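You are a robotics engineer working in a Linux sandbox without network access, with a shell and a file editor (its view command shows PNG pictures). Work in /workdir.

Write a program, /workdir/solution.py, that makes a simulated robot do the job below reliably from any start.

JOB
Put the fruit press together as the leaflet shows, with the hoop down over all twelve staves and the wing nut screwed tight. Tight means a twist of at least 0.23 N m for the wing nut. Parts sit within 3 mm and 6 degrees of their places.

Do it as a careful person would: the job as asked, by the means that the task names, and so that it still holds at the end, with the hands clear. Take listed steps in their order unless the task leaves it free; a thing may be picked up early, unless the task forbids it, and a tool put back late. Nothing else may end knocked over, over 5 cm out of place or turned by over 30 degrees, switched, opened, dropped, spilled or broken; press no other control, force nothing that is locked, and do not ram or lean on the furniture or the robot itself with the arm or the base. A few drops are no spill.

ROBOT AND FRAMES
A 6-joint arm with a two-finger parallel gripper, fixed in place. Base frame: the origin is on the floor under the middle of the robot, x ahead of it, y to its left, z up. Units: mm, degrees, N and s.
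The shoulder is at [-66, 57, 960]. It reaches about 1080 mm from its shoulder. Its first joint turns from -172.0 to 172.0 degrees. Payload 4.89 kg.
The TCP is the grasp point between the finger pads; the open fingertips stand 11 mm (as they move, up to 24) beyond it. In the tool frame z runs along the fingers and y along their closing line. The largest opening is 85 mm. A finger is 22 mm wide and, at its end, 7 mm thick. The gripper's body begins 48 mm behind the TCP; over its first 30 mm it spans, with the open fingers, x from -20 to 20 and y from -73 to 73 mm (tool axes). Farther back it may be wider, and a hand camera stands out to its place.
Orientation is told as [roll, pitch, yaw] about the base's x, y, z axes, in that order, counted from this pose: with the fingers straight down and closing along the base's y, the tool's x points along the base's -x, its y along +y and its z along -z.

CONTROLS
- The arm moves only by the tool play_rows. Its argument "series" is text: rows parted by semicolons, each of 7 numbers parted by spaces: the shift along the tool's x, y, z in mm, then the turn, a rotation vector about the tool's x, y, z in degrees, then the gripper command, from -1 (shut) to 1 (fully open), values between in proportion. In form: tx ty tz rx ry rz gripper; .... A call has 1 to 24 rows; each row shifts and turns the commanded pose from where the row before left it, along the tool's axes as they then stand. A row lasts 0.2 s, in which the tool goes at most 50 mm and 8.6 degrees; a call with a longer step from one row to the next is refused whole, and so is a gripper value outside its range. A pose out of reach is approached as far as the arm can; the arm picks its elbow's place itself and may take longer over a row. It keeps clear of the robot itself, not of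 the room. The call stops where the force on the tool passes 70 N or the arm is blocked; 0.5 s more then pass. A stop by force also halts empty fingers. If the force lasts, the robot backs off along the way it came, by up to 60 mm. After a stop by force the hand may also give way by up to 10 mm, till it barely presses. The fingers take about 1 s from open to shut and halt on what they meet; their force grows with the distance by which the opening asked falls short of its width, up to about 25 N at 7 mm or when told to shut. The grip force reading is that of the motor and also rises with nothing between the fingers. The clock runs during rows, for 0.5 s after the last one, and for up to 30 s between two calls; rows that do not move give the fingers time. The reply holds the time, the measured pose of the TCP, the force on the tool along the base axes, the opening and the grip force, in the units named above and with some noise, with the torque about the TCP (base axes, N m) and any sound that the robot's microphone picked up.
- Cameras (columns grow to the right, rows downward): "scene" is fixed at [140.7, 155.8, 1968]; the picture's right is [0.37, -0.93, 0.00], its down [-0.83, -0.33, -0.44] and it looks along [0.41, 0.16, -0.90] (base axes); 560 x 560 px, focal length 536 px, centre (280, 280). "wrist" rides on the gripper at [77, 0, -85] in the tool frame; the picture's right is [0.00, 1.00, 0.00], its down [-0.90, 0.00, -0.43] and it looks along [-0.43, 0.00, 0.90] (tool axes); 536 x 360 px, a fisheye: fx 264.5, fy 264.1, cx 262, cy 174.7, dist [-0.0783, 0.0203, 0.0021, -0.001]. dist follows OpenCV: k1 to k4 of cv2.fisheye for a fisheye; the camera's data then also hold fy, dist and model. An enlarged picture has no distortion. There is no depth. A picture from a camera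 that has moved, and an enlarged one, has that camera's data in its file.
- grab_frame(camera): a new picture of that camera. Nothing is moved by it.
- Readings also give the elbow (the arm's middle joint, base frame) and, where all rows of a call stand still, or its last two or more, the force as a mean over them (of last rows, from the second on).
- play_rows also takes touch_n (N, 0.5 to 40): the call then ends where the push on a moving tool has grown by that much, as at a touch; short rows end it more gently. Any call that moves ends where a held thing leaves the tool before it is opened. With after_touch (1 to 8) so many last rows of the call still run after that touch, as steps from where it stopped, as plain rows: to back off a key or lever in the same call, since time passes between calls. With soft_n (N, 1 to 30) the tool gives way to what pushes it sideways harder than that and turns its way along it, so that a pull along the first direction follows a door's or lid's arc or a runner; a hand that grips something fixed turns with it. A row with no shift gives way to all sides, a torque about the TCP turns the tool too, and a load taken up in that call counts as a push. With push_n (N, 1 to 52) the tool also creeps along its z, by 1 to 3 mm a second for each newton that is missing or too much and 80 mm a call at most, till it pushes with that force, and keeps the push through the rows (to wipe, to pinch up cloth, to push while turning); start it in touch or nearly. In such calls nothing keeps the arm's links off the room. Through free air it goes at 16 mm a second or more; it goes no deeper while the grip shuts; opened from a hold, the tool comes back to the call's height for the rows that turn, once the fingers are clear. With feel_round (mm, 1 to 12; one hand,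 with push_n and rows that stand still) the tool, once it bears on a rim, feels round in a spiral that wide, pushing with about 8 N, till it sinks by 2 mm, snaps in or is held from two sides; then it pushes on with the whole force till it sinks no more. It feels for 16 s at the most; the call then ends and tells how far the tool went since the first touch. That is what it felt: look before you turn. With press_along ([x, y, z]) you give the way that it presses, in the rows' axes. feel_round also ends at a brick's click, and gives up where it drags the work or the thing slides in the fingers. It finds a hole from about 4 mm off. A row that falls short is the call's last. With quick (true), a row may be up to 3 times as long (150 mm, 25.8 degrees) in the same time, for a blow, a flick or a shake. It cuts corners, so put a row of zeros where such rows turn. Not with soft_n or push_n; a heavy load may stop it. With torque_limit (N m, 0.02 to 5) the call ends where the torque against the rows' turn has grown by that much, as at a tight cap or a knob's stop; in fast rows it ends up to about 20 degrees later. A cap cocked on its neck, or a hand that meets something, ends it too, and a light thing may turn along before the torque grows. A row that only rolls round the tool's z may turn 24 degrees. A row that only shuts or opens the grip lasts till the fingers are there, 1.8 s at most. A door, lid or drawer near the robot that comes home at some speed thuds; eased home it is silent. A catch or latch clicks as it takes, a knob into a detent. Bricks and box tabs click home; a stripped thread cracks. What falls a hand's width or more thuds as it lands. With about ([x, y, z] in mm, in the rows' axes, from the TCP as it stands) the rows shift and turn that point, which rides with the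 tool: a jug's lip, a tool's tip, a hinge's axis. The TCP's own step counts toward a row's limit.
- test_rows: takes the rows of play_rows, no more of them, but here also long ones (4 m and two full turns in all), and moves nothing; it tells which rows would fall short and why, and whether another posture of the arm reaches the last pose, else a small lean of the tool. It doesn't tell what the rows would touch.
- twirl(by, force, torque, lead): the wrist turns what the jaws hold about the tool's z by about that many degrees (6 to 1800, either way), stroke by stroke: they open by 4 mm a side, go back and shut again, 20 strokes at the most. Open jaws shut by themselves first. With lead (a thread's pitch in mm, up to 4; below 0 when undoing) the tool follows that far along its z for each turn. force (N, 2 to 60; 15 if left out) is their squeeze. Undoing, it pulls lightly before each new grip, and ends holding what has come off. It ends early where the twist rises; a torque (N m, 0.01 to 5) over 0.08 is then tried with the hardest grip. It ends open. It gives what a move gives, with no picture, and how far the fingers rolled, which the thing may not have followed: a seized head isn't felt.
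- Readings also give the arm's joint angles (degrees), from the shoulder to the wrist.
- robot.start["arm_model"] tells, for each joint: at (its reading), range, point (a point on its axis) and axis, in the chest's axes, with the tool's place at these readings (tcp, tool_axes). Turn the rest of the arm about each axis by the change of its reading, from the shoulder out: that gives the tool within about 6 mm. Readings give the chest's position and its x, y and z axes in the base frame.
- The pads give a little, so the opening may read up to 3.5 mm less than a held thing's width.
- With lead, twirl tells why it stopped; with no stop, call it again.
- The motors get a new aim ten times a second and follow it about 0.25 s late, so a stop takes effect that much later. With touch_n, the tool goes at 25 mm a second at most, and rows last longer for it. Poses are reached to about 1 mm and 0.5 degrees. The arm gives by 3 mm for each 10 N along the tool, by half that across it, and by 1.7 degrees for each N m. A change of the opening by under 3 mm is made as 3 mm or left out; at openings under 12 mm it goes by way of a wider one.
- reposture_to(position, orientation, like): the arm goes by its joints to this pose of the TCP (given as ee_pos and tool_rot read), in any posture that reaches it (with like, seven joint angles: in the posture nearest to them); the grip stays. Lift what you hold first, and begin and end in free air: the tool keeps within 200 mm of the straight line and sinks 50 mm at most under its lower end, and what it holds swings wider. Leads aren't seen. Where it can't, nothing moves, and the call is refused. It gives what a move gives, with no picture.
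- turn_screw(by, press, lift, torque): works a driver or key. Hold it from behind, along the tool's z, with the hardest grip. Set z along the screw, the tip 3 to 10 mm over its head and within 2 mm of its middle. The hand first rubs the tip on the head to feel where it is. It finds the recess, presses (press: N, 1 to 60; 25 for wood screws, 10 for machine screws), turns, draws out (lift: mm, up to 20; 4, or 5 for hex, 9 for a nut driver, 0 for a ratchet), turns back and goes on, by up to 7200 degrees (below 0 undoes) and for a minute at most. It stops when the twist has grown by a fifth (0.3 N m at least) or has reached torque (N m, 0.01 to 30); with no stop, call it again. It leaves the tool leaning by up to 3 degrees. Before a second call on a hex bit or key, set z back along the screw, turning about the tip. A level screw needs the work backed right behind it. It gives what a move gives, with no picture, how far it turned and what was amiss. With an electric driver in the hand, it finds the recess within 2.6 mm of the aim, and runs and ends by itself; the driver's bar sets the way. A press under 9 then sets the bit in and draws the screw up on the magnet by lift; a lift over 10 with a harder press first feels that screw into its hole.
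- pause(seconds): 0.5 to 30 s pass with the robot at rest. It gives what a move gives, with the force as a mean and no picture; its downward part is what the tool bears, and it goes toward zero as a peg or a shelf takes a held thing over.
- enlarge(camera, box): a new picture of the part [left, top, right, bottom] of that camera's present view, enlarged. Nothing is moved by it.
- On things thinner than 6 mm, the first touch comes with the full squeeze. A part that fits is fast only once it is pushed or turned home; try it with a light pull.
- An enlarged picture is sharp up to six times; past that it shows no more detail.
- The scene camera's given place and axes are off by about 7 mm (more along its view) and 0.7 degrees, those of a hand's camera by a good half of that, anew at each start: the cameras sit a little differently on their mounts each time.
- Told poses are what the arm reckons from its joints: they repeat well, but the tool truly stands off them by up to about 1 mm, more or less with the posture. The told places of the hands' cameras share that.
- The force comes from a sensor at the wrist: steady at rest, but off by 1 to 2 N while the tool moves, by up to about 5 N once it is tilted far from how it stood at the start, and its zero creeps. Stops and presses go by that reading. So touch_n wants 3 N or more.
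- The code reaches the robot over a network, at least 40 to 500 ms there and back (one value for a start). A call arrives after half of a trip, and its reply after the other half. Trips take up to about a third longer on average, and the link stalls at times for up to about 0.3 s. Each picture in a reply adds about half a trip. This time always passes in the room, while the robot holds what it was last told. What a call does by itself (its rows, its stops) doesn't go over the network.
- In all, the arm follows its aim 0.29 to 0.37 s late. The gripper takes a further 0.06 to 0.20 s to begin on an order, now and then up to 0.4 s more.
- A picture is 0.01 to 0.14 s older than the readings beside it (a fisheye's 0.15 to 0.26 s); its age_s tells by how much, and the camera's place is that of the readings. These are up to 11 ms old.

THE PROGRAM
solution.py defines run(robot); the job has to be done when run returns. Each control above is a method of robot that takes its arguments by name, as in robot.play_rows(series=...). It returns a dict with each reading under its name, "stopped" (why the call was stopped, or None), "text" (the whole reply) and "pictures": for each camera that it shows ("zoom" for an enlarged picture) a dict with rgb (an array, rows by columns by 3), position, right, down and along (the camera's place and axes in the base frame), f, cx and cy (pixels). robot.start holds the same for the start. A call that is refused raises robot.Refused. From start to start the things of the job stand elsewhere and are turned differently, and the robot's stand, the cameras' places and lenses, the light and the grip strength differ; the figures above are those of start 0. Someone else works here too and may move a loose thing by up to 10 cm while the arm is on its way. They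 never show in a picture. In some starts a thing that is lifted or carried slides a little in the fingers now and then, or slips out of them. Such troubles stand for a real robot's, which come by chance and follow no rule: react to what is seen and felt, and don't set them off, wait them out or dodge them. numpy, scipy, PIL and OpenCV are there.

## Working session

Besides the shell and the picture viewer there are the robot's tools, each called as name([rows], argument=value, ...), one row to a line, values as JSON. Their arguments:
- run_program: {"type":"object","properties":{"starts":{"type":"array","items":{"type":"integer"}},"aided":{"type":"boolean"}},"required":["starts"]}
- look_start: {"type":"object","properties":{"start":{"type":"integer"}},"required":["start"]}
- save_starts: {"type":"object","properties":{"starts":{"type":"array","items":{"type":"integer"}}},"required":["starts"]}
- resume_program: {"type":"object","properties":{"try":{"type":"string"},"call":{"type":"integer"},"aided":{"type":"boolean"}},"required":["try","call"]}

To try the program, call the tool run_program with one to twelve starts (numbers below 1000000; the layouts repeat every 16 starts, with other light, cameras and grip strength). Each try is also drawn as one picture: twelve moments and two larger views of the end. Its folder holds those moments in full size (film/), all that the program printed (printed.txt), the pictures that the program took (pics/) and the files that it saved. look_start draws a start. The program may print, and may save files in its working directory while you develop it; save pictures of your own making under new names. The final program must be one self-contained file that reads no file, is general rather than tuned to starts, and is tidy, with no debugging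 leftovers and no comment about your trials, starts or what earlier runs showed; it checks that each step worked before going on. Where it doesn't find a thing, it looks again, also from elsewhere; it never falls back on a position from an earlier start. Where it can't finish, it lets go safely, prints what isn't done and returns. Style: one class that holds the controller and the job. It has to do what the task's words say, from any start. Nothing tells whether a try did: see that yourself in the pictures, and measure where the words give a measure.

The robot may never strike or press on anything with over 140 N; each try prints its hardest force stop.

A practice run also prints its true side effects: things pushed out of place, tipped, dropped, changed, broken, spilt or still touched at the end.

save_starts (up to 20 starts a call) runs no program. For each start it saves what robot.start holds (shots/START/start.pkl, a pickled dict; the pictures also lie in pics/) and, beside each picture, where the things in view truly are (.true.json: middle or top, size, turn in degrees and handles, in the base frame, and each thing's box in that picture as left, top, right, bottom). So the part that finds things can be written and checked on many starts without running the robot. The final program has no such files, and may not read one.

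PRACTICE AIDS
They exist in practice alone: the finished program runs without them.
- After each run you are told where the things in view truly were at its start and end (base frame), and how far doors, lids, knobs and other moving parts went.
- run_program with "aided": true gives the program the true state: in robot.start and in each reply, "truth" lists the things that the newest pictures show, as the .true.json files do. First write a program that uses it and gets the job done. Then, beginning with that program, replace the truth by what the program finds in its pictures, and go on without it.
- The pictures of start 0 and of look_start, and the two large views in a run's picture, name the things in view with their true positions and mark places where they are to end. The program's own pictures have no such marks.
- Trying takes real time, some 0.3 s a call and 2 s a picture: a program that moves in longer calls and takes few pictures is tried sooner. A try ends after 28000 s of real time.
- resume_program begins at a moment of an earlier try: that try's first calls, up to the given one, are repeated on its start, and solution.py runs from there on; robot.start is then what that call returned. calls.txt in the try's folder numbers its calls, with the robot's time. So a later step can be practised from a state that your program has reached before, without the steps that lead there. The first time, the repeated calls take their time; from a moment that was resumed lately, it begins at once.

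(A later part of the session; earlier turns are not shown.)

```bash
cd /workdir && ls && ls src work runs && wc -l src/*.py
```

```text
pics
runs
shots
solution.py
src
start0
work
runs:
002_start11
003_start11
004_start8
005_start8
007_start2
008_start0
008_start1
008_start14
009_start0
010_start0

src:
a_vision.py
b_robot.py
dev.py

work:
ba.py
base.py
build.py
fit.py
l0.png
l1.png
l2.png
l3.png
m0.png
m1.png
m1.py
m2.png
m2.py
m3.png
m3.py
mont.py
nutpose.pkl
ov.py
show.py
sv.py
t1.py
t2.py
t3.py
t4.py
t5.py
t6.py
t7.py
v.png
x8.npy
x8.pkl
  409 src/a_vision.py
  581 src/b_robot.py
  101 src/dev.py
 1091 total
```

```bash
cd /workdir && cat src/a_vision.py
```

```text
"""Puts the fruit press together in the leaflet's order.

Every part is found by fitting its outline to pictures of the hand camera, which is first
calibrated on the pan. A part is measured again in the fingers before it is set in, and is
lowered by touch. The hand leans, so that the tall spindle passes beside its palm.

Lengths are in mm and angles in degrees. Poses are 4 x 4 matrices; a part's frame lies in the
middle of its underside, with z along its axis.
"""
from functools import lru_cache
from types import SimpleNamespace

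import cv2
import numpy as np
from scipy.ndimage import maximum_filter
from scipy.spatial.transform import Rotation

# ---------------------------------------------------------------------------------- shapes

PAN_FLOOR, SOCKET_TOP, SPINDLE_TOP = 42.0, 62.0, 216.5
SOCKET_RADIUS = 62.0
BOARD = 10.0


def shape(height, radius, solids, circles=(), sides=(), lines=()):
    """A part's model. Solids are rings (r0, r1, z0, z1) or boxes (x0, x1, y0, y1, z0, z1); its
    outline is made of circles (r, z), cylinder sides (r, z0, z1) and groups of straight lines."""
    return SimpleNamespace(height=height, radius=radius, solids=solids, circles=circles,
                           sides=sides, lines=lines)


def at_each_socket(*lines):
    """Lines given for one socket, repeated for all twelve."""
    return [Rotation.from_euler("z", angle, degrees=True).apply(line)
            for angle in range(0, 360, 30) for line in lines]


def rectangle(x, y, z):
    return [[(-x, s * y, z), (x, s * y, z)] for s in (-1, 1)] + \
           [[(s * x, -y, z), (s * x, y, z)] for s in (-1, 1)]


SHAPES = {
    "pan": shape(
        SPINDLE_TOP, 102,
        [(0, 101, 28, PAN_FLOOR), (98.2, 101.4, 28, 55), (54.8, 55.8, 28, 61), (69.5, 71, 28, 61.4), (0, 5.5, 28, 216.1)],
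        circles=[(101.8, 55.8), (97.7, 55.8), (4, SPINDLE_TOP)], sides=[(5.7, 150, 208)],
        lines=[at_each_socket([(r, -12, z), (r, 12, z)])
               for r, z in ((53.5, 62), (56.6, 60.4), (67.4, 60.4), (71.4, 62))]
        + [at_each_socket(*[[(58, y, 60.4), (66, y, 60.4)] for y in (-13.4, 13.4)])]),
    "spout": shape(
        48, 128, [(100, 128, -5, 5, 37, 47)],
        lines=[[[(104, y, 42), (126, y, 42)]] for y in (-6, 6)] + [[[(128, -5, 45), (128, 5, 45)]]]),
    "strainer": shape(
        19, 51, [(7, 51, 0, 3), (7, 12, 0, 19)],
        circles=[(51, 3), (12, 19), (7.7, 19)], sides=[(12, 5, 17)]),
    "ram": shape(
        90, 50, [(7, 50, 0, 18.3), (7, 21, 0, 90)],
        circles=[(50, 18.3), (21, 90), (8.7, 90), (6.6, 88)], sides=[(21, 25, 85)]),
    "stave": shape(
        105, 14, [(-12.6, 12.6, -4.6, 4.6, 0.4, 104.6)],
        lines=[rectangle(12.7, 4.7, 104.7), rectangle(12.7, 4.7, 0.3),
               [[(x, y, 22), (x, y, 102)] for x in (-12.8, 12.8) for y in (-4.9, 4.9)]]),
    "hoop": shape(
        28, 74, [(69.5, 74, 0, 27.4), (60, 74, 13, 15)],
        circles=[(74, 28), (71.7, 28), (69.2, 25.5), (59.7, 15)]),
    "block": shape(
        18, 27, [(7.5, 27, 0, 18)],
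        circles=[(27, 18), (8.7, 18), (6.7, 16)], sides=[(27, 3, 15)]),
    "washer": shape(
        10, 20, [(7.3, 20, 0, 10)],
        circles=[(20, 10), (8, 10), (6.8, 8.6)], sides=[(20, 2, 8)]),
    "nut": shape(
        33, 34, [(7, 14, 0, 22.5), (14, 33.5, -4, 4, 8, 26), (-33.5, -14, -4, 4, 8, 26)],
        circles=[(13.9, 22.5), (7.9, 22.5), (6.4, 21)],
        lines=[[[(s * 15, y, 23), (s * 26, y, 31)] for s in (-1, 1) for y in (-4.3, 4.3)],
               [[(s * 27, y, 31), (s * 33, y, 31)] for s in (-1, 1) for y in (-4.3, 4.3)]
               + [[(s * 34, -3, 31), (s * 34, 3, 31)] for s in (-1, 1)]]),
}


# -------------------------------------------------------------------------------- geometry

def turn(vector):
    return cv2.Rodrigues(np.radians(np.array(vector, float)))[0]


def turn_vector(rotation):
    return Rotation.from_matrix(rotation).as_rotvec(degrees=True)


def frame(position=(0, 0, 0), rotation=np.eye(3)):
    pose = np.eye(4)
    pose[:3, :3], pose[:3, 3] = rotation, position
    return pose


def upright(position, yaw=0.0):
    return frame(position, turn([0, 0, yaw]))


def shifted(pose, by):
    return frame(by) @ pose


def nudged(pose, step):
    """The pose after a shift and a turn along its own axes."""
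    return pose @ frame(step[:3], turn(step[3:]))


def inverse(pose):
    return frame(-pose[:3, :3].T @ pose[:3, 3], pose[:3, :3].T)


def carry(pose, points):
    return np.asarray(points, float) @ pose[:3, :3].T + pose[:3, 3]


def yaw_of(pose):
    return np.degrees(np.arctan2(-pose[0, 1], pose[1, 1]))


def lean_of(pose):
    return np.degrees(np.arccos(np.clip(pose[2, 2], -1, 1)))


def wrap(angle, period=360.0):
    return (angle + period / 2) % period - period / 2


def apart(a, b):
    """The level distance between two poses."""
    return np.linalg.norm(a[:2, 3] - b[:2, 3])


def distance(bodies, points):
    """The signed distance of each point from the nearest of the bodies, given as (pose, solids)."""
    nearest = np.full(points.shape[:-1], np.inf)
    for pose, solids in bodies:
        x, y, z = np.moveaxis(carry(inverse(pose), points), -1, 0)
        for solid in solids:
            along = (np.hypot(x, y), z) if len(solid) == 4 else (x, y, z)
            bounds = [-np.inf, *solid[1:]] if len(solid) == 4 and solid[0] == 0 else solid
            gaps = np.array([np.maximum(low - v, v - high)
                             for v, low, high in zip(along, bounds[::2], bounds[1::2])])
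            outside = np.sqrt((np.maximum(gaps, 0) ** 2).sum(0))
            nearest = np.minimum(nearest, outside + np.minimum(gaps.max(0), 0))
    return nearest


def skin(solids, spacing=8.0):
    """Points over the surfaces of the solids."""
    def steps(low, high):
        return np.linspace(low, high, int(np.ceil((high - low) / spacing)) + 1)

    points = []
    for solid in solids:
        if len(solid) == 4:
            angles = steps(0, 2 * np.pi * solid[1]) / solid[1]
            points += [(solid[1] * np.cos(a), solid[1] * np.sin(a), z)
                       for a in angles for z in steps(*solid[2:])]
        else:
            grid = np.stack(np.meshgrid(*map(steps, solid[::2], solid[1::2])), -1).reshape(-1, 3)
            points += list(grid[((grid == solid[::2]) | (grid == solid[1::2])).any(1)])
    return np.array(points)


# --------------------------------------------------------------------------------- pictures

def make_view(picture, mount=None, blockers=()):
    """A picture with its camera's pose; mount corrects the told pose, blockers hide things."""
    told = frame(picture["position"], np.c_[picture["right"], picture["down"], picture["along"]])
    image = cv2.GaussianBlur(np.sqrt(picture["rgb"].astype(np.float32)) * 16, (0, 0), 0.8)
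    return SimpleNamespace(
        rgb=picture["rgb"], image=image, field=edge_field(image), told=told, blockers=blockers,
        pose=told if mount is None else nudged(told, mount), f=picture["f"],
        centre=np.array([picture["cx"], picture["cy"]]), lens=picture.get("dist"))


def project(view, points, camera=None):
    local = carry(inverse(view.pose if camera is None else camera), points)
    flat = local[..., :2] / np.maximum(local[..., 2:], 1.0)
    if view.lens is not None:
        spread = np.linalg.norm(flat, axis=-1, keepdims=True) + 1e-9
        angle = np.arctan(spread)
        flat = flat / spread * angle * np.polyval([*view.lens[::-1], 1], angle ** 2)
    return flat * view.f + view.centre


def pixel_size(view, point):
    return np.linalg.norm(point - view.pose[:3, 3]) / view.f


def in_picture(view, pixels, margin=3):
    size = np.array(view.rgb.shape[1::-1])
    return ((pixels > margin) & (pixels < size - 1 - margin)).all(-1)


def sample(image, pixels):
    grid = np.atleast_3d(pixels) if pixels.ndim == 3 else pixels[:, None]
    values = cv2.remap(image, grid.astype(np.float32), None, cv2.INTER_LINEAR,
                       borderMode=cv2.BORDER_REPLICATE)
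    return values if pixels.ndim == 3 else values[:, 0]


def edge_field(image):
    """Per pixel, the doubled direction of the colour gradient, of length 0 (flat) to 1 (an edge)."""
    gx, gy = (cv2.Sobel(image, cv2.CV_32F, *order, scale=1 / 8) for order in ((1, 0), (0, 1)))
    field = np.dstack([(gx * gx - gy * gy).sum(2), 2 * (gx * gy).sum(2)])
    square = np.linalg.norm(field, axis=2, keepdims=True) + 1e-6
    return field / (square + max(2.0, 6 * float(np.median(square))))


def doubled(normals):
    return np.stack([normals[..., 0] ** 2 - normals[..., 1] ** 2,
                     2 * normals[..., 0] * normals[..., 1]], -1)


@lru_cache(maxsize=None)
def fixed_outline(kind):
    """Rows of point, direction and group number along a part's circles and lines."""
    rows = []
    for group, (r, z) in enumerate(SHAPES[kind].circles):
        for a in np.linspace(0, 2 * np.pi, int(20 + r), endpoint=False):
            rows.append([r * np.cos(a), r * np.sin(a), z, -np.sin(a), np.cos(a), 0, group])
    for group, lines in enumerate(SHAPES[kind].lines, len(SHAPES[kind].circles)):
        for start, end in np.array(lines, float):
            length = np.linalg.norm(end - start)
            count = int(2.5 + length / 6) if kind == "pan" else int(3 + length / 5)
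            rows += [[*(start + (end - start) * (i + 0.5) / count), *(end - start) / length, group]
                     for i in range(count)]
    return np.array(rows)


def outline(view, kind, pose, others=()):
    """The points, directions and groups of the part's outline that the view can see."""
    eye = carry(inverse(pose), view.pose[:3, 3])
    rows = [fixed_outline(kind)]
    for r, z0, z1 in SHAPES[kind].sides:
        if np.hypot(*eye[:2]) > 1.5 * r:
            for side in (-1, 1):
                a = np.arctan2(eye[1], eye[0]) + side * np.arccos(r / np.hypot(*eye[:2]))
                rows.append([[r * np.cos(a), r * np.sin(a), z, 0, 0, 1, rows[0][-1, 6] + 1]
                             for z in np.linspace(z0, z1, int(3 + (z1 - z0) / 5))])
    rows = np.vstack(rows)
    rows = rows[in_picture(view, project(view, carry(pose, rows[:, :3])))]
    points = carry(pose, rows[:, :3])
    rays = view.pose[:3, 3] - points
    lengths = np.linalg.norm(rays, axis=1)
    near = np.cumsum(np.linspace(0.8, 7, 44))[:, None, None] * rays / lengths[:, None] + points
    seen = distance([(pose, SHAPES[kind].solids)], near).min(0, initial=1) > -0.05
    others = [body for body in others if apart(body[0], pose) < 260]
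    seen &= distance(others, near).min(0, initial=9) > 1.0
    if view.blockers:
        far = np.minimum(np.linspace(40, 160, 25)[:, None], lengths) / lengths
        seen &= distance(view.blockers, view.pose[:3, 3] - far[..., None] * rays).min(0, initial=9) > 0.3
    return rows[seen, :3], rows[seen, 3:6], rows[seen, 6].astype(int)


def traced(view, pose, points, directions):
    """Where outline points lie in the picture, and the outline's normals there."""
    pixels = project(view, carry(pose, points))
    along = project(view, carry(pose, points + 0.5 * directions)) - pixels
    along /= np.linalg.norm(along, axis=-1, keepdims=True) + 1e-9
    return pixels, np.stack([-along[..., 1], along[..., 0]], -1)


def nearest_edges(view, pixels, normals, reach):
    """For each pixel, the offset along its normal to the likeliest edge, and whether one is there."""
    offsets = np.arange(-np.ceil(reach) - 1.5, np.ceil(reach) + 1.6, 0.5)
    along = np.c_[-normals[:, 1], normals[:, 0]]
    profile = sum(sample(view.image, (pixels + k * along)[:, None] + offsets[:, None] * normals[:, None])
                  for k in (-1.5, 0, 1.5)) / 3
    slope = np.linalg.norm(profile[:, 2:] - profile[:, :-2], axis=2)
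    before, here, after = slope[:, :-2], slope[:, 1:-1], slope[:, 2:]
    offsets = offsets[2:-2]
    merit = np.where((here >= before) & (here > after) & (here > 2),
                     np.sqrt(here) * np.exp(-(offsets / reach) ** 2), 0)
    rows, best = np.arange(len(pixels)), merit.argmax(1)
    before, here, after = before[rows, best], here[rows, best], after[rows, best]
    fine = 0.25 * (before - after) / np.minimum(before - 2 * here + after, -1e-6)
    return offsets[best] + fine, merit[rows, best] > 0


def support(views, kind, pose, others=()):
    """How well the pictures show the part's outline at this pose: about 0 (not) to 1 (fully)."""
    values, groups = [], []
    for view in views:
        points, directions, group = outline(view, kind, pose, others)
        if len(points):
            pixels, normals = traced(view, pose, points, directions)
            offset, found = nearest_edges(view, pixels, normals, 1.5)
            close = found * np.exp(-(offset / max(1.0, 0.6 / pixel_size(view, pose[:3, 3]))) ** 2)
            there = pixels + (found * offset)[:, None] * normals
            values.append(close * (sample(view.field, there) * doubled(normals)).sum(1))
            groups.append(group)
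    if sum(map(len, values)) < 16:
        return 0.0
    values, groups = np.concatenate(values), np.concatenate(groups)
    weights = 1 / np.sqrt(np.bincount(groups)[groups])
    return float(np.average(values, weights=weights))


def fit(views, kind, pose, spread, others=(), start=np.zeros(6), pivot=np.zeros(3), mount=None,
        reaches=(2.0, 1.2, 0.7, 0.5)):
    """Draws the part's outline onto the pictures' edges, beginning one step (start) from the pose.
    spread is the doubt about the pose along and about its own axes, which go through the pivot.
    With mount, the camera's mount is fitted too, in place."""
    spread = np.r_[spread, [5, 5, 5, 0.5, 0.5, 0.5] if mount is not None else np.zeros(6)]
    free = np.flatnonzero(spread)
    state = np.r_[start, np.zeros(6) if mount is None else mount]

    def pose_at(state):
        return nudged(pose @ frame(pivot), state[:6]) @ frame(-pivot)

    def pixels_at(view, points, state):
        camera = None if mount is None else nudged(view.told, state[6:])
        return project(view, carry(pose_at(state), points), camera)

    outlines = [outline(view, kind, pose_at(state), others) for view in views]
    for reach in reaches:
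        slopes, misses = [np.zeros((0, len(free)))], [np.zeros(0)]
        for view, (points, directions, _) in zip(views, outlines):
            if len(points) < 6:
                continue
            pixels, normals = traced(view, pose_at(state), points, directions)
            pixel = pixel_size(view, carry(pose, points.mean(0)))
            offset, found = nearest_edges(view, pixels, normals, max(1.3, reach / pixel))
            moved = [((pixels_at(view, points, state + 0.01 * np.eye(12)[i]) - pixels) * normals).sum(1)
                     for i in free]
            slopes.append(np.array(moved).T[found] * pixel / 0.01)
            misses.append(offset[found] * pixel)
        slopes, misses, step = np.vstack(slopes), np.concatenate(misses), np.zeros(len(free))
        for scale in reach * np.array([1, 0.6, 0.4, 0.3, 0.3]):
            weighted = slopes.T / (1 + ((misses - slopes @ step) / scale) ** 2) / 0.5 ** 2
            step = np.linalg.solve(weighted @ slopes + np.diag(spread[free] ** -2.0),
                                   weighted @ misses - state[free] / spread[free] ** 2)
        state[free] += step
        if mount is not None:
            mount[:] = state[6:]
            for view in views:
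                view.pose = nudged(view.told, mount)
    return pose_at(state)


def refine(views, kind, pose, spread, others=(), pivot=np.zeros(3), tries=2):
    """The part's pose and its support, searched for within 2.5 spreads of the given pose."""
    spread = np.array(spread, float)
    lever = np.sqrt(((fixed_outline(kind)[:, None, :3] - pivot) ** 2 * (1 - np.eye(3))).sum(2).max(0))
    travel = 2.5 * spread * np.r_[1, 1, 1, np.radians(lever)]
    grain = next(g for g in np.arange(0.6, 9, 0.2) if np.prod(2 * (travel // g) + 1) < 5000)
    axes = [np.arange(-n, n + 1) * 2.5 * s / max(n, 1) for n, s in zip(travel // grain, spread)]
    steps = np.stack(np.meshgrid(*axes, indexing="ij"), -1).reshape(-1, 6)
    rotations = Rotation.from_rotvec(steps[:, 3:], degrees=True).as_matrix()
    scores = -0.004 * ((steps / np.maximum(spread, 1e-6)) ** 2).sum(1)
    for view in views:
        points, directions, groups = outline(view, kind, pose, others)
        keep = slice(None, None, len(points) // 150 + 1)
        points, directions, groups = points[keep], directions[keep], groups[keep]
        if len(points) > 5:
            normals = traced(view, pose, points, directions)[1]
            moved = (points - pivot) @ rotations.transpose(0, 2, 1) + pivot + steps[:, None, :3]
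            field = cv2.GaussianBlur(view.field, (0, 0), 0.4 * grain / pixel_size(view, pose[:3, 3]))
            meeting = (sample(field, project(view, carry(pose, moved))) * doubled(normals)).sum(2)
            scores += np.average(meeting, 1, 1 / np.sqrt(np.bincount(groups)[groups])) / len(views)
    scores = scores.reshape([len(axis) for axis in axes])
    peaks = np.flatnonzero(scores == maximum_filter(scores, 3))
    fits = [fit(views, kind, pose, spread, others, steps[i], pivot, reaches=(grain, 0.8, 0.6, 0.5))
            for i in peaks[np.argsort(-scores.flat[peaks])][:tries]]
    return max(((support(views, kind, found, others), found) for found in fits), key=lambda item: item[0])


def plan_view(view, centre, half, z, pixel):
    """The picture as seen from straight above on the level z; rows run along x, columns along y."""
    steps = np.arange(-half, half, pixel)
    grid = np.stack(np.meshgrid(centre[0] + steps, centre[1] + steps, [z], indexing="ij"), -1)[:, :, 0]
    pixels = project(view, grid)
    coarse = pixel / pixel_size(view, [*centre[:2], z])
    image = cv2.GaussianBlur(view.image, (0, 0), 0.4 * coarse) if coarse > 1.5 else view.image
    return sample(image, pixels), in_picture(view, pixels), grid


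def scan(view, kind, centre, half, levels, yaws=(0.0,), pixel=1.2, count=6):
    """The likeliest upright poses of a part on the given levels, as (score, pose), best first."""
    rows = fixed_outline(kind)
    rows = rows[(np.abs(rows[:, 5]) < 0.7) & (rows[:, 2] > 1) & (rows[:, 2] < 200)]
    heights = np.where(rows[:, 5] == 0, rows[:, 2], np.round(rows[:, 2] / 6) * 6)
    weights = 1 / np.sqrt(np.bincount(rows[:, 6].astype(int))[rows[:, 6].astype(int)])
    size = int(np.hypot(rows[:, 0], rows[:, 1]).max() / pixel) + 2
    found = []
    for level in levels:
        scores = np.zeros(len(yaws), object)
        for z in np.unique(heights):
            image, valid, grid = plan_view(view, centre, half + size * pixel, level + z, pixel)
            field = cv2.GaussianBlur(edge_field(image) * valid[..., None], (0, 0), 0.6)
            layer = heights == z
            for i, yaw in enumerate(yaws):
                spots = np.rint(rows[layer, :3] @ turn([0, 0, yaw]).T / pixel).astype(int) + size
                normals = (rows[layer, 3:6] @ turn([0, 0, yaw]).T)[:, :2] * [1, -1]
                normals /= np.linalg.norm(normals, axis=1, keepdims=True)
                kernel = np.zeros((2 * size + 1, 2 * size + 1, 2), np.float32)
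                np.add.at(kernel, (spots[:, 0], spots[:, 1]), doubled(normals) * weights[layer, None])
                scores[i] = scores[i] + cv2.matchTemplate(field, kernel, cv2.TM_CCORR)
        scores = np.array(list(scores)) / weights.sum()
        best = scores.max(0)
        for i, j in np.argwhere((best == maximum_filter(best, int(14 / pixel))) & (best > 0.15)):
            found.append((float(best[i, j]), upright([*grid[i + size, j + size, :2], level],
                                                     yaws[scores[:, i, j].argmax()])))
    return sorted(found, key=lambda item: -item[0])[:count]
```

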